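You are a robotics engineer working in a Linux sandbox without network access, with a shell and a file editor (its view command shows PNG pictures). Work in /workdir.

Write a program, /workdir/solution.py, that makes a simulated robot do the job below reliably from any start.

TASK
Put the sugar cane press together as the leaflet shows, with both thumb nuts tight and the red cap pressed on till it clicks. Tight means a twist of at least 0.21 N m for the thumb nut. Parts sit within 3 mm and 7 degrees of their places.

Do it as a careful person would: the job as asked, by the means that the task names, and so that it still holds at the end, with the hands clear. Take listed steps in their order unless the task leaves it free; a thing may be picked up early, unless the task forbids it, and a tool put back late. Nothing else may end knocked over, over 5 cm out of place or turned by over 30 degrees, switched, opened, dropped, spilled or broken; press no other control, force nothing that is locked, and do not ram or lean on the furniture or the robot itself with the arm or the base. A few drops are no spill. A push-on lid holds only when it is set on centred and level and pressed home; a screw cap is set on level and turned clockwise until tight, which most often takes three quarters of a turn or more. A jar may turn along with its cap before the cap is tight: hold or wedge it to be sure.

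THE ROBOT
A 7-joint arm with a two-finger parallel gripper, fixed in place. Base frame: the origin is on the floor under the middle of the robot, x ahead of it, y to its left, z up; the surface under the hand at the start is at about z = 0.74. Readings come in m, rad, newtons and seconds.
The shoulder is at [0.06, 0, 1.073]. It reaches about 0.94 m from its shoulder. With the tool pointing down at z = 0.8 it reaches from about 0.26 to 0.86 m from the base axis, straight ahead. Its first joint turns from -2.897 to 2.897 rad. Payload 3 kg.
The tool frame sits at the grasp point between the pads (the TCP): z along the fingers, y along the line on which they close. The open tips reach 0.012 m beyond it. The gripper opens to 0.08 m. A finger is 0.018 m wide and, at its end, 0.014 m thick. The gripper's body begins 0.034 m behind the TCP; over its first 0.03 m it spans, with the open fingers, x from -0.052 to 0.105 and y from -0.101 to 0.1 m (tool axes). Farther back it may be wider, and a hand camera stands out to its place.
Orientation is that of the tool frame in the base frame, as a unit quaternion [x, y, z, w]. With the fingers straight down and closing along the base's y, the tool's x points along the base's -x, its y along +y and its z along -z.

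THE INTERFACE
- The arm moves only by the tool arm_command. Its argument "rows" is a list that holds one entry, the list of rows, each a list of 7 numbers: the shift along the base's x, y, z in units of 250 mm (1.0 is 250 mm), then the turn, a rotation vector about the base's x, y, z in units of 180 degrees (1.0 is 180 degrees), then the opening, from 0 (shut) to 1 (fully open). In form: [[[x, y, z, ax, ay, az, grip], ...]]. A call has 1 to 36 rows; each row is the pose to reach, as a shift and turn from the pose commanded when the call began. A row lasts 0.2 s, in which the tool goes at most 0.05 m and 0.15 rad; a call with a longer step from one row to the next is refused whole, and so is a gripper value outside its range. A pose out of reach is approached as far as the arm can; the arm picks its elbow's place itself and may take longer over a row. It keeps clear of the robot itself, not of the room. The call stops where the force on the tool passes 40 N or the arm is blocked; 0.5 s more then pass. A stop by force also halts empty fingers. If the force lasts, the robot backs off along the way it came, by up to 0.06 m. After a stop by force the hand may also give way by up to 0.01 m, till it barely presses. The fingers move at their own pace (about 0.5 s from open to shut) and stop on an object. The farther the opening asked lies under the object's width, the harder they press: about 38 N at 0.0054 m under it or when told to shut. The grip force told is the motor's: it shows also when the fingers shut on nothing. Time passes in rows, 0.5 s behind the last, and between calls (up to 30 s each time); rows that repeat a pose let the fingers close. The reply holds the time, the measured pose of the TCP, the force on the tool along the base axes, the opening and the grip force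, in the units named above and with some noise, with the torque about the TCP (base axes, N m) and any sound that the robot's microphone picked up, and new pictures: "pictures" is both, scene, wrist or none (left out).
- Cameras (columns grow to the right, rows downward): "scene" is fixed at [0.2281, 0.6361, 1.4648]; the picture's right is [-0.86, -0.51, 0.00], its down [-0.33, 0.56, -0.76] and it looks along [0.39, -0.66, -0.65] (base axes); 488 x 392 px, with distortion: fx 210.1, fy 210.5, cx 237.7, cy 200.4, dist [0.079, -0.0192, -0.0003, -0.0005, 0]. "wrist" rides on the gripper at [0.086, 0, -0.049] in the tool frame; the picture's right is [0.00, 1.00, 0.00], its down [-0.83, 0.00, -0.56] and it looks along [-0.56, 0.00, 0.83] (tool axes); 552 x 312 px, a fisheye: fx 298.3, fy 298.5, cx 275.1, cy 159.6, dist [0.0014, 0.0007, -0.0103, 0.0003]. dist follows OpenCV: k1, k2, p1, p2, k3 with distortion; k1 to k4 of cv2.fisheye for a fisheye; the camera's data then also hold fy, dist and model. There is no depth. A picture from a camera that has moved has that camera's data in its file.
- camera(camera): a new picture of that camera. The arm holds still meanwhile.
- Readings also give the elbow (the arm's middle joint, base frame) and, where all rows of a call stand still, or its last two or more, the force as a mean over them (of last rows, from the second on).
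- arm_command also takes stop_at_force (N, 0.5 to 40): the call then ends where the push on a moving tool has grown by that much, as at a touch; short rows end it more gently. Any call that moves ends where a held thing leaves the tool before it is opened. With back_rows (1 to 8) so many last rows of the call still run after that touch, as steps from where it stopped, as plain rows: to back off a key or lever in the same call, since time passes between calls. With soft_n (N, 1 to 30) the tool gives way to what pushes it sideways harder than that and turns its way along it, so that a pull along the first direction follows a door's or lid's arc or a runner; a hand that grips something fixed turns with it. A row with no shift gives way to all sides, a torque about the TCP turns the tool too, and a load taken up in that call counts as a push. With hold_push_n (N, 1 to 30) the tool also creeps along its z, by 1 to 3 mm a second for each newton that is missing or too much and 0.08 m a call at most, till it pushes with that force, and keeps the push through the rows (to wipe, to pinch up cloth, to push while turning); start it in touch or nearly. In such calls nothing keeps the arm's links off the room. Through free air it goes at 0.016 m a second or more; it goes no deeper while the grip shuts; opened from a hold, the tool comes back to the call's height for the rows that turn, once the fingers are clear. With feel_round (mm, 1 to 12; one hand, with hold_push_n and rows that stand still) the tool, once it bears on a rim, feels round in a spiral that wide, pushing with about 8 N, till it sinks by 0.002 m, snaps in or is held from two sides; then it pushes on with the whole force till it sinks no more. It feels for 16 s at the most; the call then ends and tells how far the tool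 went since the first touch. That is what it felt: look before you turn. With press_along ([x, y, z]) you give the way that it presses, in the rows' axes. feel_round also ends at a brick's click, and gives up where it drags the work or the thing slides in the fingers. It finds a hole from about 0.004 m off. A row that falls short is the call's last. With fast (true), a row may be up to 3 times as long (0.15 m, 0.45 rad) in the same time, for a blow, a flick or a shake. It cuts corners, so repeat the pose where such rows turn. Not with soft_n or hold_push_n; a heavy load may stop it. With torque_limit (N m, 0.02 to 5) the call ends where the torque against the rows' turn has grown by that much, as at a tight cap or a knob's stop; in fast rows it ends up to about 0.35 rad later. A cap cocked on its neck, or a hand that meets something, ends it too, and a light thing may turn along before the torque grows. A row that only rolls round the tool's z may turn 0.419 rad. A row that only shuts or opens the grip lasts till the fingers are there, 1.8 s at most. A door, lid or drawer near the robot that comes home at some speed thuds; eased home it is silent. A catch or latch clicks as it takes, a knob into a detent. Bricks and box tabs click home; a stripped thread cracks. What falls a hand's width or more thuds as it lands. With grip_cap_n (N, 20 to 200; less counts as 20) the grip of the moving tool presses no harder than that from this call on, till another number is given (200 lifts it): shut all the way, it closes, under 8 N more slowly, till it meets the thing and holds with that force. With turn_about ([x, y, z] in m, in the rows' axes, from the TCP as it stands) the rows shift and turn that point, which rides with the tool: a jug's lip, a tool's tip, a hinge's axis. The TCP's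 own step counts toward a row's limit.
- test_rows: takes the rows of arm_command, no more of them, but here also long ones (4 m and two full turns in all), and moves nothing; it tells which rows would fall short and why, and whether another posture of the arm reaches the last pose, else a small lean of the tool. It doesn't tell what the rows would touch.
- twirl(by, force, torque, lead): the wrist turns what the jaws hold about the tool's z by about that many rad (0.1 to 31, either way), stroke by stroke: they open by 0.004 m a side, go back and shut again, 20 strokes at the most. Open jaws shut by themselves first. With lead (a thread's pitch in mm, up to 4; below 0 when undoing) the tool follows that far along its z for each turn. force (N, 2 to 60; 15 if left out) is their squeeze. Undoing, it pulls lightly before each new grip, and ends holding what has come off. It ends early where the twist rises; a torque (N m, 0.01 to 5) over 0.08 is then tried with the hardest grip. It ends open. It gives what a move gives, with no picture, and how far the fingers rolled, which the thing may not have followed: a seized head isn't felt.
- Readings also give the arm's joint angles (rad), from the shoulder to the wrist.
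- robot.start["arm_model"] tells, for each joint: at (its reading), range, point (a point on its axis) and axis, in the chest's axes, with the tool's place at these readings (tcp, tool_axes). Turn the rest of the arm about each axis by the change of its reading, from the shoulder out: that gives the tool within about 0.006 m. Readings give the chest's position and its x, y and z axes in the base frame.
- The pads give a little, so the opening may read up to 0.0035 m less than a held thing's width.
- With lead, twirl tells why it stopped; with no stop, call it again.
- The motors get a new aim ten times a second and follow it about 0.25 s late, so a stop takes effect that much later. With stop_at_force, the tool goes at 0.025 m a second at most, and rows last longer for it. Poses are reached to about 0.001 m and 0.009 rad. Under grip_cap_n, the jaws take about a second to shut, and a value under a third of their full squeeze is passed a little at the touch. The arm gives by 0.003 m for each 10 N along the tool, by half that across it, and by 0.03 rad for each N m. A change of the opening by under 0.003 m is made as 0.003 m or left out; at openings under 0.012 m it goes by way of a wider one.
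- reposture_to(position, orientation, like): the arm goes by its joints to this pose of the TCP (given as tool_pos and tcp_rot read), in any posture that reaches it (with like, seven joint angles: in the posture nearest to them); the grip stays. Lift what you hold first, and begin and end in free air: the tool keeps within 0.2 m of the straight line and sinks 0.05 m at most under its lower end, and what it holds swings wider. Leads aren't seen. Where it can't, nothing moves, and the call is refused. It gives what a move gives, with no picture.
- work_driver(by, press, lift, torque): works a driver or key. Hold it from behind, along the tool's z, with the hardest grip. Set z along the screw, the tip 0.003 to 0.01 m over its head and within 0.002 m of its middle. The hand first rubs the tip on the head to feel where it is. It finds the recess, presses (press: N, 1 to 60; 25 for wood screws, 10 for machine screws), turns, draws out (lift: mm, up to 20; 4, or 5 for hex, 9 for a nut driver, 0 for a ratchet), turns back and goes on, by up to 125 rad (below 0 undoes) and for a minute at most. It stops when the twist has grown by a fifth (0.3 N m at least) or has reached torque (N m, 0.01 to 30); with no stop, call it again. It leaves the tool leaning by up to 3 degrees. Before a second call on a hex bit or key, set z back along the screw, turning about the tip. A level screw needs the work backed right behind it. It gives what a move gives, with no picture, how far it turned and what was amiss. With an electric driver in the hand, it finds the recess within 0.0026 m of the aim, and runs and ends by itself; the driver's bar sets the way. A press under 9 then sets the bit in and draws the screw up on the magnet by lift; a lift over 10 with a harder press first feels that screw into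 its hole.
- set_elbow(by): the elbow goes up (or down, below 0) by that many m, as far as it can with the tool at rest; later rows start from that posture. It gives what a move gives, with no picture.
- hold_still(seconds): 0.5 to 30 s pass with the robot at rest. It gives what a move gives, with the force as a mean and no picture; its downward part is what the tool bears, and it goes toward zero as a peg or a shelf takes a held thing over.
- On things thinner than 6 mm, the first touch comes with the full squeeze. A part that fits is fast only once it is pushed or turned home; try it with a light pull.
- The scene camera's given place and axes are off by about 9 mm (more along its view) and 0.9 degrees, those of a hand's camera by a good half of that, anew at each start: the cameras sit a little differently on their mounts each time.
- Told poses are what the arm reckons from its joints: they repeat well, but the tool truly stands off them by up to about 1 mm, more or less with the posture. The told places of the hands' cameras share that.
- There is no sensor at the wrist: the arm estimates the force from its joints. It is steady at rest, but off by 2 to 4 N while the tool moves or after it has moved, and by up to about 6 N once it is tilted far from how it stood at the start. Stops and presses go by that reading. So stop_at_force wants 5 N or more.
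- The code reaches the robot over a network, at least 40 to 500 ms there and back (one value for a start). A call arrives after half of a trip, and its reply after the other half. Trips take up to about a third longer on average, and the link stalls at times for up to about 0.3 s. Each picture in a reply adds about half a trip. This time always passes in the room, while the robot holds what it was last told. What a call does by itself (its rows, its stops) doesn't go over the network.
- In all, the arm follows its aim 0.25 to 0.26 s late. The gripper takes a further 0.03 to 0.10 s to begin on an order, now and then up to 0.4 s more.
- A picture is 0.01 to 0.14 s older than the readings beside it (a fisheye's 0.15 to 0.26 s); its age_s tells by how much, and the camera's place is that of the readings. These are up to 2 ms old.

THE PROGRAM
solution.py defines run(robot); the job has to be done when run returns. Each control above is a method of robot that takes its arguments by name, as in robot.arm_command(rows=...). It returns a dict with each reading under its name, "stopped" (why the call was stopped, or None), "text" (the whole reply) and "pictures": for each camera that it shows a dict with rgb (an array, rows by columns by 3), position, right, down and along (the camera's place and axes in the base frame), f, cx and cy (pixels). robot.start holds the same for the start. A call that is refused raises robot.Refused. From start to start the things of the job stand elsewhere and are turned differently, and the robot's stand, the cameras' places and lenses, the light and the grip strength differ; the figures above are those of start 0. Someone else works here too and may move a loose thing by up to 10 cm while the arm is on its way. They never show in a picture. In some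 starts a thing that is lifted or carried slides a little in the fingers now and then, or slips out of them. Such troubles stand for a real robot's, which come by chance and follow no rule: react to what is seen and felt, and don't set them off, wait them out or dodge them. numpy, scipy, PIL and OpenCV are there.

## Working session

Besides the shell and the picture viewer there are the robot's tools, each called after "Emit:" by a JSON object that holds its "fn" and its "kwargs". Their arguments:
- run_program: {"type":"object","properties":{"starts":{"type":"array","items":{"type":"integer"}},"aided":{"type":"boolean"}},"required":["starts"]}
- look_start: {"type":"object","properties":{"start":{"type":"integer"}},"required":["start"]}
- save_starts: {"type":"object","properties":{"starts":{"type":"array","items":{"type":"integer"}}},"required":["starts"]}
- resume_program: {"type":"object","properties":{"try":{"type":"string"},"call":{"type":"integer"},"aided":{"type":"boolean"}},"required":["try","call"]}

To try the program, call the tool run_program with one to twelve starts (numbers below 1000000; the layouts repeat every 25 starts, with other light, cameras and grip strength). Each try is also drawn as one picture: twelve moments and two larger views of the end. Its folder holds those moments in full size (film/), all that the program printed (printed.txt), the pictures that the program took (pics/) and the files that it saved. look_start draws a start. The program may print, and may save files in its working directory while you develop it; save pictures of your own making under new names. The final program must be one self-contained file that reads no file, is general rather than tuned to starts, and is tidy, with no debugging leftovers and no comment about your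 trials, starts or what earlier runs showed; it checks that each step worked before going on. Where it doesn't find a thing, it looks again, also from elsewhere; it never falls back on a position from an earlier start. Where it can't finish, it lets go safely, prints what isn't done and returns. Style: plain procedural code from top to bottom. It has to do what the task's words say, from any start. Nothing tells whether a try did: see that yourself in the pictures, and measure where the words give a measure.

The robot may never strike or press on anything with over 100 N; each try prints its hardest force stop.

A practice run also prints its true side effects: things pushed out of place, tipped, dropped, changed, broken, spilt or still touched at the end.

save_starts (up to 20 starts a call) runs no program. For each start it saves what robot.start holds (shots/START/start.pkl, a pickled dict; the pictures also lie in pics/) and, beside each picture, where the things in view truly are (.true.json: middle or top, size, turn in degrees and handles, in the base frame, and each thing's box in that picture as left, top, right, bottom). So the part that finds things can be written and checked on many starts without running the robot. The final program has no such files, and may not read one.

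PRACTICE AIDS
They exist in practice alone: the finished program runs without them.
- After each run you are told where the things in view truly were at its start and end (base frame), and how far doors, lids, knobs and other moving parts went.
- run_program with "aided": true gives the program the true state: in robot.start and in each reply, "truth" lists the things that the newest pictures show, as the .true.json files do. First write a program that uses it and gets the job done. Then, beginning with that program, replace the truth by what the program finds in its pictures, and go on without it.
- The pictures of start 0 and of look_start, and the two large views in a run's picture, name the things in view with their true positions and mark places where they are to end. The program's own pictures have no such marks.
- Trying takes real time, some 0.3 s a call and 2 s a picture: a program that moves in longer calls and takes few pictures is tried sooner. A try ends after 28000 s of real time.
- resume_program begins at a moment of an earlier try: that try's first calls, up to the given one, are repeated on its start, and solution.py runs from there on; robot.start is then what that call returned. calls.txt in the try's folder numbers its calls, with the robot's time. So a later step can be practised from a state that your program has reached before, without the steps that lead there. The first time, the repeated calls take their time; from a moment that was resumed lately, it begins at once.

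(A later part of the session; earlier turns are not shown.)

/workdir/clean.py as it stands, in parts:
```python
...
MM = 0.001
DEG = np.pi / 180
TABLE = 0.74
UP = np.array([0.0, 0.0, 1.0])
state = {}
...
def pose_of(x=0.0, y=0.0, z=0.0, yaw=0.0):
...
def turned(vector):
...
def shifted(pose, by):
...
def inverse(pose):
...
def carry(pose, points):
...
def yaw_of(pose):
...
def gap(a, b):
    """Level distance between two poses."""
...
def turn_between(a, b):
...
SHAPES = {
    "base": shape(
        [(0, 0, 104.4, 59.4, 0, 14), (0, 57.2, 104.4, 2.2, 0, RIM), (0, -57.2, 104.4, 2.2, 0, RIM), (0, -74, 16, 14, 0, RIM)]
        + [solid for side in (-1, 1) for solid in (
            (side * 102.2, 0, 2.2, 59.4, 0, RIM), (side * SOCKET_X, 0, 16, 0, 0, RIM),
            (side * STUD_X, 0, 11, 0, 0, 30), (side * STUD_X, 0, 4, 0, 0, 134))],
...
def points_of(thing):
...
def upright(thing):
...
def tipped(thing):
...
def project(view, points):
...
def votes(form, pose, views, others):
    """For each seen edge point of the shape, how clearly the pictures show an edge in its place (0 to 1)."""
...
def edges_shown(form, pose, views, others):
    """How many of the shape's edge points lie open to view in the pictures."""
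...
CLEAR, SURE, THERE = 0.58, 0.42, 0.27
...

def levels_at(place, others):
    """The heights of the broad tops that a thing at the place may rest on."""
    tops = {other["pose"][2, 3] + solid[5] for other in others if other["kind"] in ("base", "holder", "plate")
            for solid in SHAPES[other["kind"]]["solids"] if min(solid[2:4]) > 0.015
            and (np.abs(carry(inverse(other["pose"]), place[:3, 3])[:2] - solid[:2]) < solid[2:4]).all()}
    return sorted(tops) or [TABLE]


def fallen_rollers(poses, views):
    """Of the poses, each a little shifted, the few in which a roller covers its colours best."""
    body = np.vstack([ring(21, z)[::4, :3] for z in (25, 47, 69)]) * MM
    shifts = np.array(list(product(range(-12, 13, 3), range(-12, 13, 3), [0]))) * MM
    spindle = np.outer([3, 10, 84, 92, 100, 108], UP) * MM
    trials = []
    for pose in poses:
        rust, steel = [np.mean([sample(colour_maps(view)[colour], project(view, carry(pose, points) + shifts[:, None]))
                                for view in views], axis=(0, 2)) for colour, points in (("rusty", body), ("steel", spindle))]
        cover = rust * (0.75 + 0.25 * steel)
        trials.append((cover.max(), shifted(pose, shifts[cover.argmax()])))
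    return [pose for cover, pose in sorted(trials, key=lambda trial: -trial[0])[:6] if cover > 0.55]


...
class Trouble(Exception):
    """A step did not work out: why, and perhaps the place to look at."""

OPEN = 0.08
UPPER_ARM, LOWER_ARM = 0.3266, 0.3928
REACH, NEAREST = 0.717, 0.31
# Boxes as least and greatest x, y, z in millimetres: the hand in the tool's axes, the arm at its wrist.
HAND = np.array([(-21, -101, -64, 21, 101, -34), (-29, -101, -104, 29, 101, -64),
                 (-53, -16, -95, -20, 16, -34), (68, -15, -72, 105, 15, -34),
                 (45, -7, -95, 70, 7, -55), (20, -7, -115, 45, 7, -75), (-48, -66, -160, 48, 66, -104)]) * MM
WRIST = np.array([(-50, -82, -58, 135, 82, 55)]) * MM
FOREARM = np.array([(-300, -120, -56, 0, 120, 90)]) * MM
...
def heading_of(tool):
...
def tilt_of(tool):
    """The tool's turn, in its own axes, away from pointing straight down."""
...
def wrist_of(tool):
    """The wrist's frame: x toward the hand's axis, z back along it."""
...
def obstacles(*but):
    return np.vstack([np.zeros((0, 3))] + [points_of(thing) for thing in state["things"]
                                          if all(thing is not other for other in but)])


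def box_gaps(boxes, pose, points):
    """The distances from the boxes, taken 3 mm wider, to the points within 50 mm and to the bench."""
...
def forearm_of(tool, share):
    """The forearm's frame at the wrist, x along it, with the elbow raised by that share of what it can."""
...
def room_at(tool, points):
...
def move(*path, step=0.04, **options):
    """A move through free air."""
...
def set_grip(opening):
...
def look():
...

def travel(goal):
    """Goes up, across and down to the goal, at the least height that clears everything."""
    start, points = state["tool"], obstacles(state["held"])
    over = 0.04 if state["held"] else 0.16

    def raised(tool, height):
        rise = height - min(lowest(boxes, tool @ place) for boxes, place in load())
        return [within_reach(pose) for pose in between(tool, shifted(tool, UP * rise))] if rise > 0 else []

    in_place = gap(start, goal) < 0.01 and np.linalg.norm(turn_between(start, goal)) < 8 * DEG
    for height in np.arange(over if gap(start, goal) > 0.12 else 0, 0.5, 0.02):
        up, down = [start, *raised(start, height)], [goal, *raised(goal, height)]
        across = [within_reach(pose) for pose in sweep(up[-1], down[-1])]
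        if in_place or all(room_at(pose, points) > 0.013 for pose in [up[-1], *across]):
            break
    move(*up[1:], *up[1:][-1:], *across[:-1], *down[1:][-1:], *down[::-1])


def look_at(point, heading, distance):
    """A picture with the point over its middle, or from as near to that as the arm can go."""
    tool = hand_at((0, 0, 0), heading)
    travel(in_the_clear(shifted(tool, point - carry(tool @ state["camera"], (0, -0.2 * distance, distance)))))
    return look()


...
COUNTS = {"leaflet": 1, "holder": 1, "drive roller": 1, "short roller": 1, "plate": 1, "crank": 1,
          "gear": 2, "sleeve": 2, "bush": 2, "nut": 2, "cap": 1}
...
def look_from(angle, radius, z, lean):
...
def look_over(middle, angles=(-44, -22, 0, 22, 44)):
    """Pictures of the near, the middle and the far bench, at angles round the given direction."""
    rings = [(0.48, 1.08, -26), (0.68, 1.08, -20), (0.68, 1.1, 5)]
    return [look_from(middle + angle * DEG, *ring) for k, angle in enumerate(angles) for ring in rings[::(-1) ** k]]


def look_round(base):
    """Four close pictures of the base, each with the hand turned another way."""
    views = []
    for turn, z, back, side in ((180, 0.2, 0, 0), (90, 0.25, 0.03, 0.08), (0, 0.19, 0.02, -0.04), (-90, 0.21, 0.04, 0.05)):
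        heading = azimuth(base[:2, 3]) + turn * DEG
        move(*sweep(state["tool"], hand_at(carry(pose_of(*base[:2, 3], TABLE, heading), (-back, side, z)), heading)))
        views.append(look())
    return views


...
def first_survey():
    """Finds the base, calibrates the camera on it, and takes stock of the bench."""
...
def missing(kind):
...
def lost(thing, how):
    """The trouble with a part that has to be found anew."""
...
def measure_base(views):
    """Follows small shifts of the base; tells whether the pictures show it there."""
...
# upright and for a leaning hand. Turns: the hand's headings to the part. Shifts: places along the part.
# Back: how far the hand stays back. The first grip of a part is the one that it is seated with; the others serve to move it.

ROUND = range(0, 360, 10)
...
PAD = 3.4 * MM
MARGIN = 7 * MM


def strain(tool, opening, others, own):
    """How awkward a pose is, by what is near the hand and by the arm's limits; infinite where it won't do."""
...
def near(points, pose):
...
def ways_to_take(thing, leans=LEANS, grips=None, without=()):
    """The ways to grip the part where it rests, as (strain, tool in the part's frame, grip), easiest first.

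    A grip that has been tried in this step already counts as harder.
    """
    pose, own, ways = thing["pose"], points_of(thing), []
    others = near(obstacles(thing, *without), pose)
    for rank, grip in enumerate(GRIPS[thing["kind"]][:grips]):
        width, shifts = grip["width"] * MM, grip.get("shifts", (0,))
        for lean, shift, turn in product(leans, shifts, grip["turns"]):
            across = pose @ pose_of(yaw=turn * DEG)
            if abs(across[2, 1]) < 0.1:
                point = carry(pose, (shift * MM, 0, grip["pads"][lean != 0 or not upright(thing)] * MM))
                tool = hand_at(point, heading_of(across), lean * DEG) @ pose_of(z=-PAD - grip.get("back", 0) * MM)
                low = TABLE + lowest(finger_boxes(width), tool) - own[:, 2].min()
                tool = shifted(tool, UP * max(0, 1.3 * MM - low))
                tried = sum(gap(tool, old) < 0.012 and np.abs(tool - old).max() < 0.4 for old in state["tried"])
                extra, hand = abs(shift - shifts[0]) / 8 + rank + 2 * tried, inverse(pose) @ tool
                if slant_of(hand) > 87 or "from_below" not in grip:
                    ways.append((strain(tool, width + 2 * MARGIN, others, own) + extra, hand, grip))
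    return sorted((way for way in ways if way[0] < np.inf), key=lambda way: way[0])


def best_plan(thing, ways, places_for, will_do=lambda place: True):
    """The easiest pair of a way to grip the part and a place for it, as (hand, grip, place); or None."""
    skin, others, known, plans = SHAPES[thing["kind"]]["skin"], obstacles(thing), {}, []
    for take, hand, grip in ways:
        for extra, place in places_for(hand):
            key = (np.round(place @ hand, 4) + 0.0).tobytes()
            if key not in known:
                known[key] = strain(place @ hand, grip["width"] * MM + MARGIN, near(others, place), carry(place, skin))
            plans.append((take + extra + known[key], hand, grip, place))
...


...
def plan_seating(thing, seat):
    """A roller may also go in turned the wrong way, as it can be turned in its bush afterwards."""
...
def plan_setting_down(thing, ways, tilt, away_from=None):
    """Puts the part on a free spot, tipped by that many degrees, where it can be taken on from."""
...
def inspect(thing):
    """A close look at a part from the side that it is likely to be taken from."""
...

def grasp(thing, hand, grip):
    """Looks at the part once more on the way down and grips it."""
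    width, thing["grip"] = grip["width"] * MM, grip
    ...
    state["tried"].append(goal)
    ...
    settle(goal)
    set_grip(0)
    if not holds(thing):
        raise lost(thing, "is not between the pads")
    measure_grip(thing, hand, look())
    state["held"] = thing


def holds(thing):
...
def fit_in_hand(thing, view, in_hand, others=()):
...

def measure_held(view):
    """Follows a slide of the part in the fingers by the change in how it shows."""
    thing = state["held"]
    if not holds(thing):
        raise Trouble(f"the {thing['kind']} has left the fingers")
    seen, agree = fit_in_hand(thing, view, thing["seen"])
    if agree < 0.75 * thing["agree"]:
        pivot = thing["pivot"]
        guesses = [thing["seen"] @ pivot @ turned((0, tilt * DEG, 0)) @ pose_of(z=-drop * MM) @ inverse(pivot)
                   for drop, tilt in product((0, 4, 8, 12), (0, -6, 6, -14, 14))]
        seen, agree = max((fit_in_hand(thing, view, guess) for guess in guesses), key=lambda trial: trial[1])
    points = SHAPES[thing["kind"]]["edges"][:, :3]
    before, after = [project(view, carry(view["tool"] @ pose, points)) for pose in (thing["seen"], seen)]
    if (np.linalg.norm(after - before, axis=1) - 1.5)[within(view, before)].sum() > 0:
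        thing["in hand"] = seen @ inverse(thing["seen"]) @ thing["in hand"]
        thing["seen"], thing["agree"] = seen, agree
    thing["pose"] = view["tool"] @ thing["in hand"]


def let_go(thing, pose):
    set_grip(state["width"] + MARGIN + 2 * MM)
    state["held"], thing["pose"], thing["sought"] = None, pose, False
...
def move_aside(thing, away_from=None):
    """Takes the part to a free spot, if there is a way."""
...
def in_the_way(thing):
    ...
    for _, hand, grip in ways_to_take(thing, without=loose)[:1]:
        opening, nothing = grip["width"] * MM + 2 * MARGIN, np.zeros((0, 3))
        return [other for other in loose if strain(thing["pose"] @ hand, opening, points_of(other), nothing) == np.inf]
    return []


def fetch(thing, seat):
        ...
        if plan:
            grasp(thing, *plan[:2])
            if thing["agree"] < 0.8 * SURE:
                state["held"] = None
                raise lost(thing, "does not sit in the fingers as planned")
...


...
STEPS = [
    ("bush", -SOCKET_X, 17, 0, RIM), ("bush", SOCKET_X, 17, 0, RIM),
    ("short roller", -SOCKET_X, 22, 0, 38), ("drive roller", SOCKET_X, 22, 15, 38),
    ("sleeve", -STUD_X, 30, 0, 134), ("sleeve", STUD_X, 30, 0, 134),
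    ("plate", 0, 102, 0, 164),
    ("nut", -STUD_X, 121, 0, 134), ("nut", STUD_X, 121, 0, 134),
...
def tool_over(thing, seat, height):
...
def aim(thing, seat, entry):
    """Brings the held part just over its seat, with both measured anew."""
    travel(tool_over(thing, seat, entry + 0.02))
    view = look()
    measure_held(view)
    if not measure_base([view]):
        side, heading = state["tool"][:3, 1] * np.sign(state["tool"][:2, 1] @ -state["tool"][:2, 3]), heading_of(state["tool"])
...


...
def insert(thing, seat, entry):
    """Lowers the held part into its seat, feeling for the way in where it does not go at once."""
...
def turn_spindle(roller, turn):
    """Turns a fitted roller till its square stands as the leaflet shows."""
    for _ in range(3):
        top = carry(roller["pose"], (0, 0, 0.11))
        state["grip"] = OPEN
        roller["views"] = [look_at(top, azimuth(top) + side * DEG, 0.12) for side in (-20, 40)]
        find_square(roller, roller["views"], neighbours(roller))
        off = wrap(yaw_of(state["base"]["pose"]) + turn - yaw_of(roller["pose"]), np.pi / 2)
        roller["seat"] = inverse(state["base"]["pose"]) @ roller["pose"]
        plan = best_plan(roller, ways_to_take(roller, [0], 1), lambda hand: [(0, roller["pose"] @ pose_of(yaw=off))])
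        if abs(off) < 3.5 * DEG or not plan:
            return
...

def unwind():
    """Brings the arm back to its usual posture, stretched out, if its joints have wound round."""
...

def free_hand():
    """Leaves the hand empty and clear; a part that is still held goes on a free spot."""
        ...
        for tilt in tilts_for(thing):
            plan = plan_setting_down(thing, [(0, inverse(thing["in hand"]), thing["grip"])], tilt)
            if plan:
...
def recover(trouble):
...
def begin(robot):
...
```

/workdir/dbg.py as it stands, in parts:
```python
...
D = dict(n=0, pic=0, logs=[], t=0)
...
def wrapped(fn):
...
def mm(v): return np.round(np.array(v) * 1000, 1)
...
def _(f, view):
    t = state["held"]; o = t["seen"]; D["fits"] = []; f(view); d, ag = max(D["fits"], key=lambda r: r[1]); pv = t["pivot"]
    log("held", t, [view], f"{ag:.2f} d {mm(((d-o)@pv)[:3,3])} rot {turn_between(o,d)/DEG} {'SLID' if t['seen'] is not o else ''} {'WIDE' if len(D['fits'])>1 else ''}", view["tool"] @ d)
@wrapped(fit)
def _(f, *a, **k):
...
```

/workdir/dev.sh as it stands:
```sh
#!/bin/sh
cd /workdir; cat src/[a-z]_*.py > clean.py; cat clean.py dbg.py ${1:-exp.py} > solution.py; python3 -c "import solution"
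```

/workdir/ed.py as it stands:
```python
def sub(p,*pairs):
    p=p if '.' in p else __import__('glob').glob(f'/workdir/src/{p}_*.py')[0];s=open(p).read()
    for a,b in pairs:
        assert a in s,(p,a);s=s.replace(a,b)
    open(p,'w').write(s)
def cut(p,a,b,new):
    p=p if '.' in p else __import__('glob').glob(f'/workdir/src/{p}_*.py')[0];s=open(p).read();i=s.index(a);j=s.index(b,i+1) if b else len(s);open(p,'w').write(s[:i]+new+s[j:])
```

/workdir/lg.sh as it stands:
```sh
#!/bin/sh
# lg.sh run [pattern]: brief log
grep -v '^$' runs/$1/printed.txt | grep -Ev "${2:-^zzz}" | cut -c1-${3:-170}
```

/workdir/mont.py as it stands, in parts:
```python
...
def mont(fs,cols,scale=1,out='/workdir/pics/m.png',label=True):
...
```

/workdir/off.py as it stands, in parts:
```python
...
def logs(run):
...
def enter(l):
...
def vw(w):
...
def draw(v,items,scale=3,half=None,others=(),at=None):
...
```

View /workdir/pics/m.png

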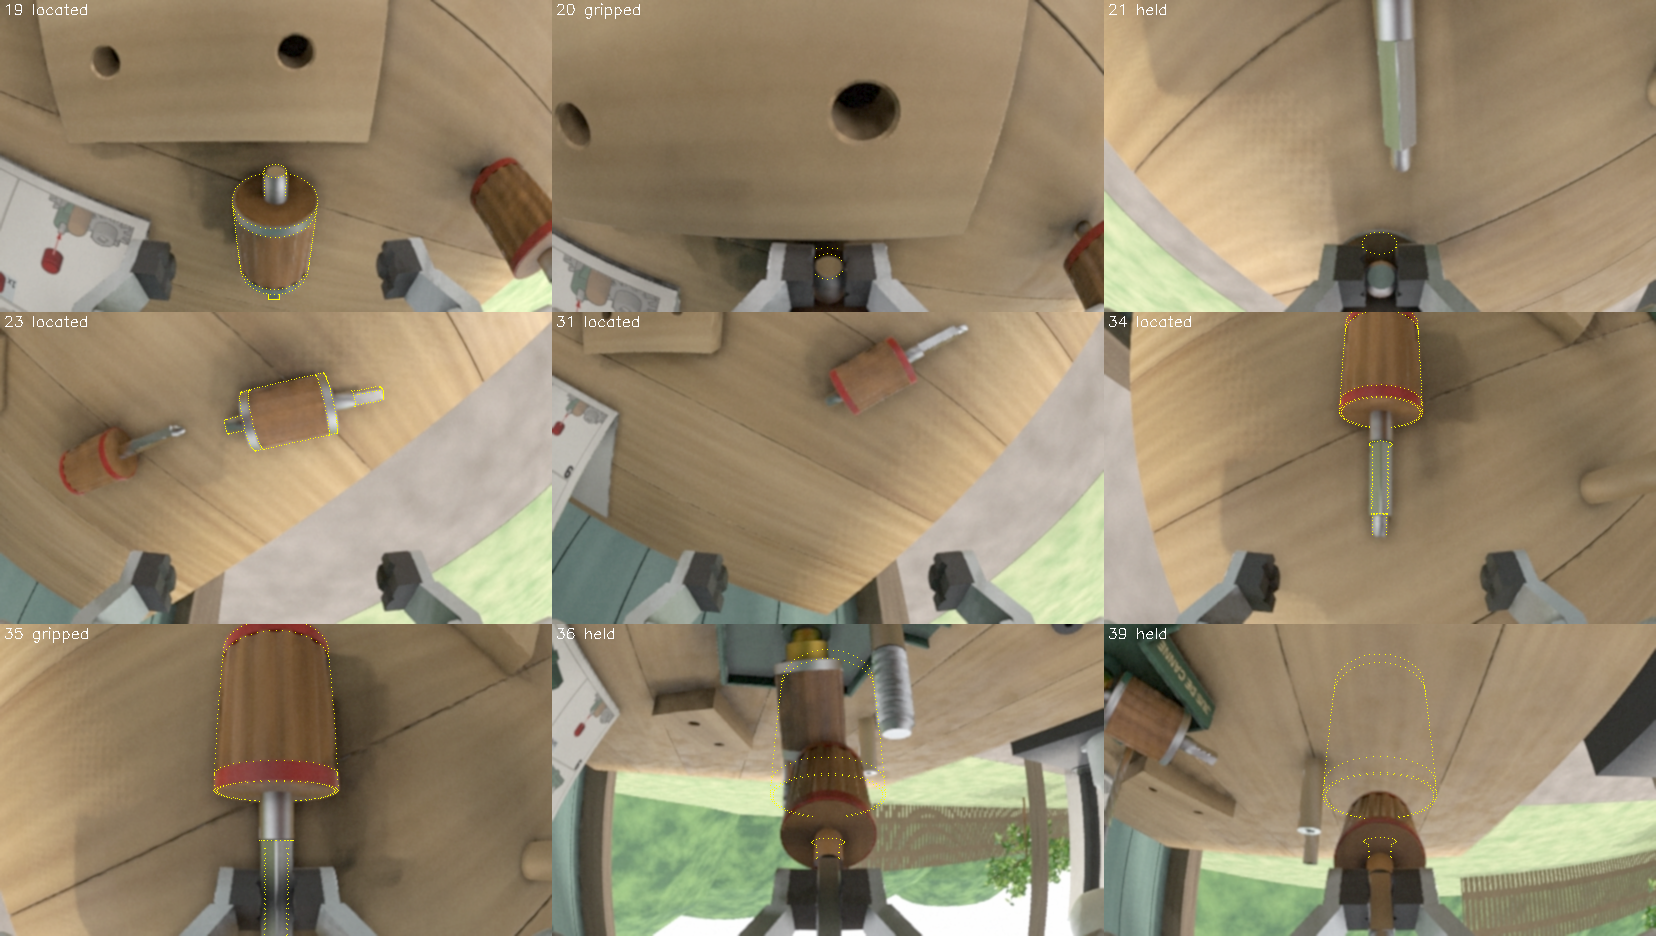

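```bash
cd /workdir && ls runs/038_start100/film; grep -h "gripped.*roller w \(9\|1[01]\)" -A1 runs/0[23]*/printed.txt | grep -v "^--" | grep -v joints | cut -c1-100 | head -40; cat > t25.py <<'E'
from off import *
L=logs('038_start100');ims=[]
for n in (23,24,25,26):
    l=[x for x in L if x['n']==n][0];enter(l);d=[t for t in state['things'] if t['kind']=='drive roller'][0];P=points_of(d);tool=l['tool']
    print(n,tool[:3,3]*1000,round(heading_of(tool)/DEG),round(tilt_of(tool)[1]/DEG),[round(box_gaps(b,p,P)[:-1].min(initial=1)*1000) for b,p in ((HAND,tool),(WRIST,wrist_of(tool)),(FOREARM,forearm_of(tool,.6)),(FOREARM,forearm_of(tool,0)))],d['pose'][:3,3]*1000)
    ims.append(draw(vw(l['views'][-1]),[(SHAPES['drive roller'],d['pose'])],1))
mont(ims,2,1)
E
python3 t25.py; grep -n "joints" runs/038_start100/printed.txt | head -5
```

```text
00_0s.png
01_40s.png
02_117s.png
03_167s.png
04_236s.png
05_325s.png
06_545s.png
07_766s.png
08_946s.png
09_1106s.png
10_1370s.png
11_1528s.png
52 442 gripped drive roller w 11.5 lean 20 0.49 F 31 at [-4.4  0.3  2.7]
53 448 held drive roller 0.45 d [ 0.2 -0.1 -1.4] rot [ -0.  -10.9   0. ] SLID WIDE
20 190 gripped short roller w 11.2 lean 0 0.31 F 25 at [ 3.6 -0.1  3.4]
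21 199 held short roller 0.31 d [ 9.5 -0.   1.5] rot [-0.  -6.6  0. ] SLID WIDE
35 296 gripped drive roller w 11.2 lean 45 0.55 F 26 at [80.5  0.2 83.8]
36 307 held drive roller 0.25 d [-0.   0.   0.1] rot [  0.  -13.4   0. ] SLID WIDE
23 [536.  544.3 903.2] 46 0 [1000, 1000, 1000, 1000] [715.64 438.37 740.  ]
24 [430.  600.8 808.4] 150 45 [1000, 1000, 1000, 1000] [715.64 438.37 740.  ]
25 [467.9 579.1 764.3] 150 45 [1000, 1000, 1000, 1000] [715.64 438.37 740.  ]
26 [649.7  23.6 908.1] -176 -45 [1000, 1000, 1000, 1000] [715.64 438.37 740.  ]
67:  * joints [-0.4 -0.1  1.3  2.   0.1  1.6 -0. ]
68:  * joints [-0.2  0.2  1.6  2.  -0.1  1.6  0.2]
76:  * joints [-0.6 -0.3  1.4  2.   0.2  1.6 -0.1]
77:  * joints [-1.  -0.5  2.   1.6  0.5  1.2 -0.2]
80:  * joints [-2.1 -0.8  2.   1.4  0.8  1.6  0.1]
```

View /workdir/pics/m.png

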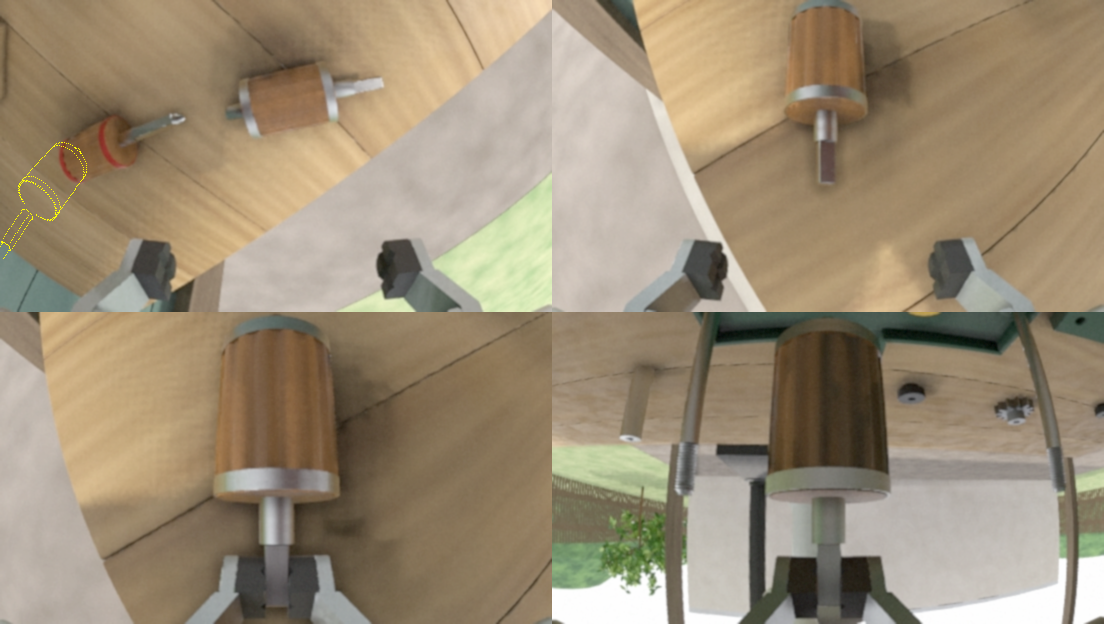

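```bash
cd /workdir && python3 - <<'E'
from off import *
import re
L=logs('038_start124')
for l in (L[0],L[-1]):
    print([(np.round(t['pose'][:2,3]*1000),round(yaw_of(t['pose'])/DEG)) for t in l['things'] if t['kind']=='holder'])
R=[]
for f in glob.glob('runs/0[23][3-9]*/printed.txt'):
    ref=None
    for ln in open(f):
        m=re.match(r'(\d+) \d+ gripped (\w+ roller) w ([\d.]+) lean (\S+) ([\d.]+)',ln)
        if m: ref=m
        m=re.match(r'(\d+) \d+ held (\w+ roller) ([\d.]+)',ln)
        if m and ref: R.append((round(float(m[3])/max(float(ref[5]),.01),2),m[3],ref[3],ref[4],f[5:17],m[1]))
print(len(R));[print(r) for r in sorted(R)[:12]]
E
for s in 117 118 119 120 121 122 123 124 103 104 112; do echo "== $s"; grep -E "Setback|left the tool|stop " runs/038_start$s/printed.txt | grep -v "twist at\|short (stopped" | cut -c1-100; done
```

```text
[(array([762., 239.]), 100)]
[(array([761., 240.]), 100)]
114
(0.24, '0.13', '11.2', '45', '038_start100', '39')
(0.45, '0.25', '11.2', '45', '038_start100', '36')
(0.74, '0.45', '8.0', '35', '026_start74/', '34')
(0.78, '0.61', '8.0', '0', '038_start103', '29')
(0.8, '0.61', '8.1', '0', '025_start24/', '17')
(0.81, '0.57', '7.9', '-0', '024_start24/', '40')
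(0.81, '0.58', '8.1', '-0', '038_start122', '37')
(0.82, '0.60', '8.1', '-0', '026_start50/', '34')
(0.82, '0.67', '8.2', '0', '027_start8/p', '41')
(0.83, '0.59', '8.0', '-0', '025_start3/p', '130')
(0.84, '0.51', '8.0', '35', '026_start74/', '37')
(0.85, '0.64', '8.0', '0', '026_start54/', '38')
== 117
== 118
Setback: the bush is not where it was
== 119
== 120
Setback: the bush is not where it was
== 121
  * stop 1019 stopped in row 6: the held thing left the tool; the commanded pose is now the measured
  * stop 1140 stopped in row 12: the held thing left the tool; the commanded pose is now the measure
== 122
  * stop 162 stopped in row 12: the held thing left the tool; the commanded pose is now the measured
  * stop 279 stopped in row 4: the held thing left the tool; the commanded pose is now the measured 
  * stop 360 stopped in row 4: the held thing left the tool; the commanded pose is now the measured 
== 123
Setback: the cap does not sit in the fingers as planned
== 124
Setback: the drive roller does not show clearly where it was
== 103
== 104
== 112
```

```bash
cd /workdir && python3 lv.py 038_start123 3 3 180 119 119r 125 2>&1 | tail -1; ./lg.sh 038_start122 "$(cat filt.txt)|joints" 150 | head -40
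```

```text
  * 162 heard thud
  * stop 162 stopped in row 12: the held thing left the tool; the commanded pose is now the measured on [655.5 233.1 182.3]
Setback: a move fell short (stopped in row 12: the held thing left the tool; the commanded pose is now the measured one)
  forget bush [637.5 268.3  12.5] up 1.00 yaw 0 w 0.0
13 184 stock base cpu 0 missing [] bush 0.80 [653.9 240.5  12.5] up 1.00 yaw 0
  * stop 279 stopped in row 4: the held thing left the tool; the commanded pose is now the measured one [651.4 341.3 228.1]
Setback: a move fell short (stopped in row 4: the held thing left the tool; the commanded pose is now the measured one)
  forget drive roller [651.7 341.1  48.8] up 1.00 yaw -3 w 0.0
33 297 stock base cpu 4 missing [] drive roller 0.56 [653.6 342.   48.8] up 1.00 yaw -7
  * stop 360 stopped in row 4: the held thing left the tool; the commanded pose is now the measured one [416.5 110.  165.6]
Setback: a move fell short (stopped in row 4: the held thing left the tool; the commanded pose is now the measured one)
  forget sleeve [416.3 109.4  36. ] up 1.00 yaw 0 w 0.0
46 378 stock base cpu 1 missing [] sleeve 0.62 [401.  159.3  11. ] up 0.00 yaw 103
51 413 set down sleeve [416.3 171.8  36. ] up 1.00 yaw 120 tilt 0 lean -45
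72 518 base base 0.00 d [0. 0.] 0.00
82 562 set down nut [ 656.3 -248.2    8.8] up 1.00 yaw 50 tilt 0 lean -10
94 831 held nut 0.45 d [ 0.4  0.  -0.3] rot [0.  0.4 0. ]  
95 837 set down nut [ 656.3 -248.2    8.8] up 1.00 yaw -120 tilt 0 lean 30
124 1259 gripped crank w 23.1 lean -1 0.48 F 39 at [-0.1  0.7 13.2]
125 1269 held crank 0.49 d [-0.1 -0.1  0.2] rot [ 0.   0.7 -0. ]  
```

View /workdir/pics/m.png

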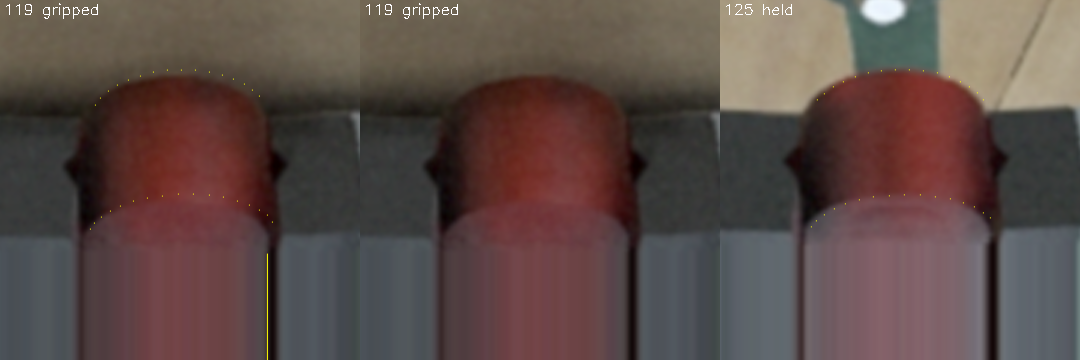

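```bash
cd /workdir && python3 - <<'E'
from ed import *
sub('e',("""def travel(goal):
""","""def sagged(tool):
    \"\"\"The pose, lowered by as much as a roller that is held off its middle may swing down.\"\"\"
    held = state["held"]
    if not held or "roller" not in held["kind"]:
        return tool
    return shifted(tool, -UP * gap(tool, tool @ held["in hand"] @ pose_of(*SHAPES[held["kind"]]["middle"])))


def travel(goal):
"""),("all(room_at(pose, points) > 0.013 for pose in [up[-1], *across])","all(room_at(sagged(pose), points) > 0.013 for pose in [up[-1], *across])"))
sub('g',
("""# Back: how far the hand stays back. The first grip of a part is the one that it is seated with; the others serve to move it.
""","""# Back: how far the hand stays back. Play: how much wider the part may prove. A grip from below is weak, and only
# for a part that has fallen. The first grip of a part is the one that it is seated with; the others serve to move it.
"""),
("""                extra, hand = abs(shift - shifts[0]) / 8 + rank + 2 * tried, inverse(pose) @ tool
""","""                extra = abs(shift - shifts[0]) / 8 + rank + 2 * tried + 6 * ("from_below" in grip)
                hand = inverse(pose) @ tool
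"""),
("""    set_grip(0)
    if not holds(thing):
        raise lost(thing, "is not between the pads")
""","""    set_grip(0)
    for _ in range(2):
        if tipped(thing) and width < 9 * MM and state["width"] > 9.3 * MM and holds(thing):
            roll_off_corners(thing)
    if not holds(thing):
        raise lost(thing, "is not between the pads")
"""),
("""def grasp(thing, hand, grip):
""","""def roll_off_corners(roller):
    \"\"\"Rolls a lying roller a little way along the bench, as the pads have met the corners of its square.\"\"\"
    set_grip(state["width"] + 4 * MM)
    sides = [state["tool"] @ pose_of(y=side * 9 * MM) for side in (-1, 1)]
    side = min(sides, key=lambda tool: strain(tool, state["grip"], near(obstacles(roller), tool), NOTHING))
    move(side, step=0.003, stop_at_force=8)
    set_grip(0)


def grasp(thing, hand, grip):
"""),
("MARGIN = 7 * MM\n","MARGIN = 7 * MM\n"),
("""        opening, nothing = grip["width"] * MM + 2 * MARGIN, np.zeros((0, 3))
        return [other for other in loose if strain(thing["pose"] @ hand, opening, points_of(other), nothing) == np.inf]
""","""        opening = grip["width"] * MM + 2 * MARGIN
        return [other for other in loose if strain(thing["pose"] @ hand, opening, points_of(other), NOTHING) == np.inf]
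"""),
("""            if thing["agree"] < 0.8 * SURE:
""","""            if thing["agree"] < (0.2 if thing["kind"] == "cap" or len(state["tried"]) > 3 else 0.8 * SURE):
"""))
sub('e',("np.vstack([np.zeros((0, 3))] + [points_of(thing) for thing in state[\"things\"]\n                                          if all(thing is not other for other in but)])",
 "np.vstack([NOTHING] + [points_of(thing) for thing in state[\"things\"] if all(thing is not other for other in but)])"),
("OPEN = 0.08\n","OPEN = 0.08\nNOTHING = np.zeros((0, 3))\n"))
cut('g',"def measure_held(view):","    points = SHAPES[thing[\"kind\"]][\"edges\"][:, :3]",'''def measure_held(view):
    """Follows a slide or a swing of the part in the fingers by the change in how it shows.

    Tells whether it can still be made out; a roller may swing so far that it can't.
    """
    thing = state["held"]
    if not holds(thing):
        raise Trouble(f"the {thing['kind']} has left the fingers")
    pivot, usual, roller = thing["pivot"], thing["agree"], "roller" in thing["kind"]
    seen, agree = fit_in_hand(thing, view, thing["seen"])
    for slips in (product((0, 4, 8, 12), (0, -6, 6, -14, 14)), product((0, 6), range(-88, 89, 4)))[:1 + roller]:
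        if agree < 0.75 * usual:
            guesses = [thing["seen"] @ pivot @ turned((0, tilt * DEG, 0)) @ pose_of(z=-drop * MM) @ inverse(pivot)
                       for drop, tilt in slips]
            seen, agree = max([(seen, agree)] + [fit_in_hand(thing, view, guess) for guess in guesses], key=lambda trial: trial[1])
''')
sub('g',("""    thing["pose"] = view["tool"] @ thing["in hand"]


def let_go""","""    thing["pose"] = view["tool"] @ thing["in hand"]
    return not roller or agree > 0.55 * usual


def let_go"""))
sub('h',("""    travel(tool_over(thing, seat, entry + 0.02))
    view = look()
    measure_held(view)
    if not measure_base""","""    for _ in range(3):
        travel(tool_over(thing, seat, entry + 0.02))
        view, before = look(), thing["in hand"]
        plain = measure_held(view)
        if plain and np.linalg.norm(turn_between(before, thing["in hand"])) < 8 * DEG:
            break
        if not plain or not best_plan(thing, as_held(thing), lambda hand: [(0, state["base"]["pose"] @ seat)]):
            raise Trouble(f"the {thing['kind']} has swung in the fingers")
    if not measure_base"""),
("""plan_setting_down(thing, [(0, inverse(thing["in hand"]), thing["grip"])], tilt)""","plan_setting_down(thing, as_held(thing), tilt)"))
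sub('g',("def best_plan(","""def as_held(thing):
    \"\"\"The present grip on the part as its only way.\"\"\"
    return [(0, inverse(thing["in hand"]), thing["grip"])]


def best_plan("""))
cut('d',"def levels_at(","def fallen_rollers",'''def levels_at(place, others):
    """The heights of the broad tops that a thing at the place may rest on."""
    tops = set()
    for other in others:
        local = carry(inverse(other["pose"]), place[:3, 3])
        for x, y, half_x, half_y, _, top in SHAPES[other["kind"]]["solids"] if other["kind"] in ("base", "holder", "plate") else []:
            half = np.array([half_x, half_y or half_x])
            if half.min() > 0.015 and (np.abs(local[:2] - (x, y)) < half).all():
                tops.add(other["pose"][2, 3] + top)
    return sorted(tops) or [TABLE]


''')
sub('f',("""    return [look_from(middle + angle * DEG, *ring) for k, angle in enumerate(angles) for ring in rings[::(-1) ** k]]
""","""    views = []
    for k, angle in enumerate(angles):
        unwind()
        views += [look_from(middle + angle * DEG, *ring) for ring in rings[::(-1) ** k]]
    return views
"""))
s=open('src/h_build.py').read();i=s.index('def unwind');j=s.index('def free_hand');u=s[i:j];open('src/h_build.py','w').write(s[:i]+s[j:])
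sub('e',("def look_at(",u+"def look_at("))
sub('dbg.py',("D[\"fits\"] = []; f(view); d, ag","D[\"fits\"] = []; res = f(view); d, ag"),("""{'WIDE' if len(D['fits'])>1 else ''}", view["tool"] @ d)
""","""{'WIDE' if len(D['fits'])>1 else ''}{'' if res else ' UNCLEAR'}", view["tool"] @ d); return res
@wrapped(roll_off_corners)
def _(f, t):
    w = state["width"]; f(t); print("  corners", mm(w), mm(state["width"]))
"""))
E
cat src/[a-z]_*.py > clean.py; cat > t26.py <<'E'
from off import *
ims=[]
for run,g,ns in (('038_start100',35,(36,39)),('038_start100',20,(21,)),('027_start13',52,(53,))):
  try: L=logs(run)
  except Exception: continue
  for n in ns:
    G=[x for x in L if x['n']==g][0];l=[x for x in L if x['n']==n][0];enter(l);t=dict(G['thing']);state['held']=t;state['width']=t['grip']['width']*MM
    v=vw(l['views'][0]);o=t['in hand'];t0=time.time();r=measure_held(v)
    print(n,r,round(t['agree'],2),turn_between(o,t['in hand'])/DEG,((t['in hand']-o)@t['pivot'])[:3,3]*1000,v['width'] if 'width' in v else '',round(time.time()-t0,1))
    ims.append(draw(v,[(SHAPES[t['kind']],t['pose'])],1.3))
mont(ims,2,1)
E
grep -l "gripped drive roller w 11.5" runs/*/printed.txt; python3 t26.py
```

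```text
runs/027_start8/printed.txt
36 True 0.42 [  0.05 -51.32   0.05] [-1.05  0.1   3.68] 0.008 2.0
39 True 0.5 [  0.08 -83.22   0.08] [0.94 0.07 0.89] 0.008 2.1
21 True 0.31 [-0.01 -6.55  0.01] [ 9.5  -0.02  1.42] 0.0112 0.3Traceback (most recent call last):
  File "/workdir/t26.py", line 7, in <module>
    G=[x for x in L if x['n']==g][0];l=[x for x in L if x['n']==n][0];enter(l);t=dict(G['thing']);state['held']=t;state['width']=t['grip']['width']*MM
                                                                                                                                 ~^^^^^^^^
KeyError: 'grip'
```

View /workdir/pics/m.png

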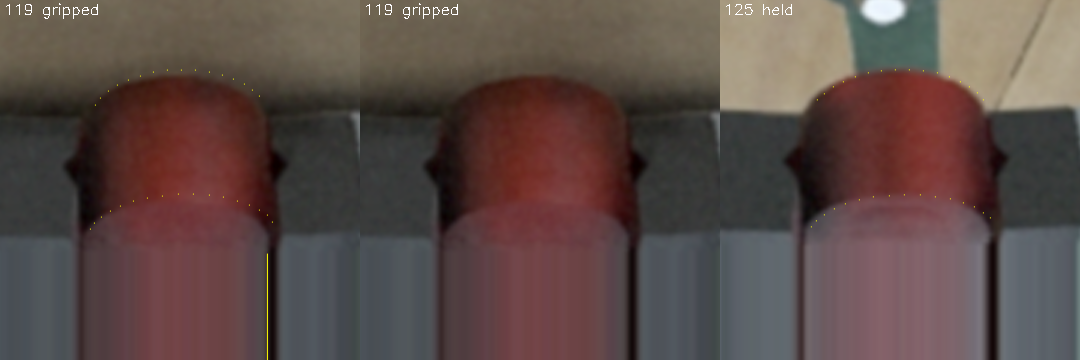

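```bash
cd /workdir && sed -i "s/,('027_start13',52,(53,))//; s/mont(ims,2,1)/mont(ims,3,1)/; s/,1.3))/,1))/" t26.py && python3 t26.py
```

```text
36 True 0.42 [  0.05 -51.32   0.05] [-1.05  0.1   3.68] 0.008 2.5
39 True 0.5 [  0.08 -83.22   0.08] [0.94 0.07 0.89] 0.008 2.0
21 True 0.31 [-0.01 -6.55  0.01] [ 9.5  -0.02  1.42] 0.0112 0.3
```

View /workdir/pics/m.png

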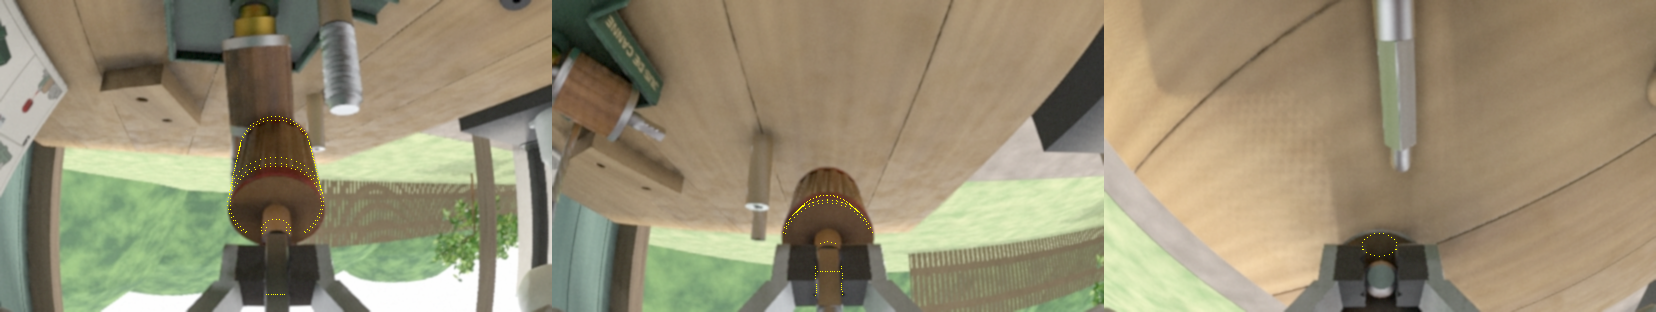

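```bash
cd /workdir && python3 - <<'E'
from ed import *
cut('g',"    pivot, usual, roller = thing","    points = SHAPES[thing[\"kind\"]][\"edges\"][:, :3]",'''    form, pivot, usual, roller = SHAPES[thing["kind"]], thing["pivot"], thing["agree"], "roller" in thing["kind"]
    if roller and edges_shown(form, thing["pose"], [view], ()) < 60:
        return False
    seen, agree = fit_in_hand(thing, view, thing["seen"])
    for slips in (product((0, 4, 8, 12), (0, -6, 6, -14, 14)), product((0, 5, 10), range(-88, 89, 4)))[:1 + roller]:
        if agree < 0.75 * usual:
            guesses = [thing["seen"] @ pivot @ turned((0, tilt * DEG, 0)) @ pose_of(z=-drop * MM) @ inverse(pivot)
                       for drop, tilt in slips]
            seen, agree = max([(seen, agree)] + [fit_in_hand(thing, view, guess) for guess in guesses],
                              key=lambda trial: (votes(form, view["tool"] @ trial[0], [view], ()) - 0.15).sum())
''')
sub('g',('''    points = SHAPES[thing["kind"]]["edges"][:, :3]
    before, after = [project(view, carry(view["tool"] @ pose, points))''','''    before, after = [project(view, carry(view["tool"] @ pose, form["edges"][:, :3]))'''))
sub('dbg.py',('d, ag = max(D["fits"], key=lambda r: r[1]);','d, ag = ((t["seen"], t["agree"]) if t["seen"] is not o or not D["fits"] else D["fits"][0]);'))
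sub('t26.py',("o=t['in hand'];t0","o=t['in hand'];t['pose']=v['tool']@o;print(edges_shown(SHAPES[t['kind']],t['pose'],[v],()));t0"))
E
cat src/[a-z]_*.py > clean.py; python3 t26.py; python3 - <<'E'
import sys;sys.path.insert(0,'/workdir')
from off import *
for run in ('038_start124','038_start117','033_start109','038_start100'):
    L=logs(run)
    for l in L:
        if l['tag']=='held' and 'roller' in l['kind']:
            enter(l);print(run,l['n'],l['kind'],edges_shown(SHAPES[l['kind']],l['pose'],[vw(l['views'][0])],()))
E
```

```text
277
36 True 0.44 [  0.05 -51.3    0.05] [-1.02  0.1   3.43] 0.008 4.3
277
39 True 0.5 [  0.08 -83.22   0.08] [0.94 0.07 0.89] 0.008 3.4
21
21 False 0.31 [0. 0. 0.] [0. 0. 0.] 0.0112 0.0
038_start124 21 short roller 238
038_start124 29 drive roller 98
038_start124 36 drive roller 169
038_start124 39 drive roller 172
038_start117 21 short roller 208
038_start117 29 drive roller 253
033_start109 21 short roller 236
033_start109 33 drive roller 262
038_start100 21 short roller 24
038_start100 26 short roller 287
038_start100 36 drive roller 283
038_start100 39 drive roller 283
```

View /workdir/pics/m.png

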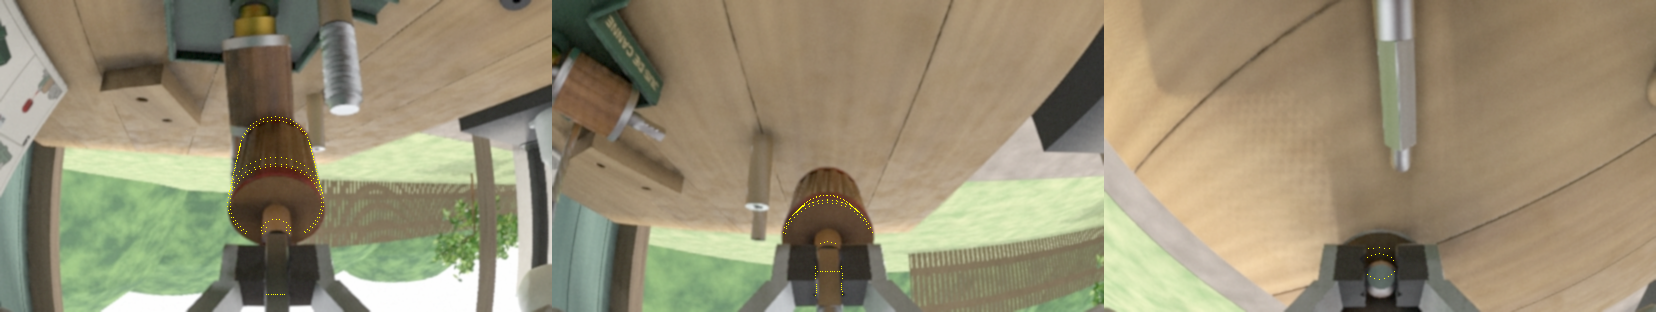

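```bash
cd /workdir && python3 - <<'E'
from ed import *
cut('h',"    for _ in range(3):\n        travel(tool_over","    if not measure_base([view]):",'''    travel(tool_over(thing, seat, entry + 0.02))
    view, before = look(), thing["in hand"]
    if not measure_held(view) or np.linalg.norm(turn_between(before, thing["in hand"])) > 12 * DEG:
        raise Trouble(f"the {thing['kind']} has swung in the fingers")
''')
sub('h',("plan_setting_down(thing, as_held(thing), tilt)","""plan_setting_down(thing, [(0, inverse(thing["in hand"]), thing["grip"])], tilt)"""))
cut('g',"def as_held(","def best_plan(","")
sub('g',("product((0, 5, 10), range(-88, 89, 4))","product((0, 5, 10), range(-68, 69, 4))"))
E
cat > exp_corner.py <<'E'
def experiment(robot):
    begin(robot); first_survey(); do = 0
    if len(state["things"]) < 16: print("missing", [k for k in COUNTS if missing(k)])
    for n in (0, 1): 
        STEP_FAKE = None
    kind, x, z, turn, entry = STEPS[3]; trouble = None
    for k in range(9):
        try:
            if trouble: recover(trouble)
            trouble = None; state["tried"] = []
            t = [t for t in state["things"] if "roller" in t["kind"] and not upright(t)][0]
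            inspect(t); plan = plan_seating(t, pose_of(x * MM, 0, z * MM, turn * DEG))
            if not plan: move_aside(t); continue
            grasp(t, *plan[:2]); w0 = state["width"]
            # roll it by a set amount with open fingers, to try other turns of the square
            set_grip(0.0135); move(state["tool"] @ pose_of(y=(0.0165 + 0.001 * (k % 4)) * (-1) ** k), step=0.003); set_grip(0); print("RESULT rolled to", mm(w0), mm(state["width"]))
            if state["width"] > 9.3 * MM: roll_off_corners(t)
            let_go(t, state["tool"] @ t["in hand"])
        except (Trouble, robot.Refused) as e:
            print("Setback:", e.args[0]); trouble = e
E
./dev.sh exp_corner.py
```

```text
(no output)
```

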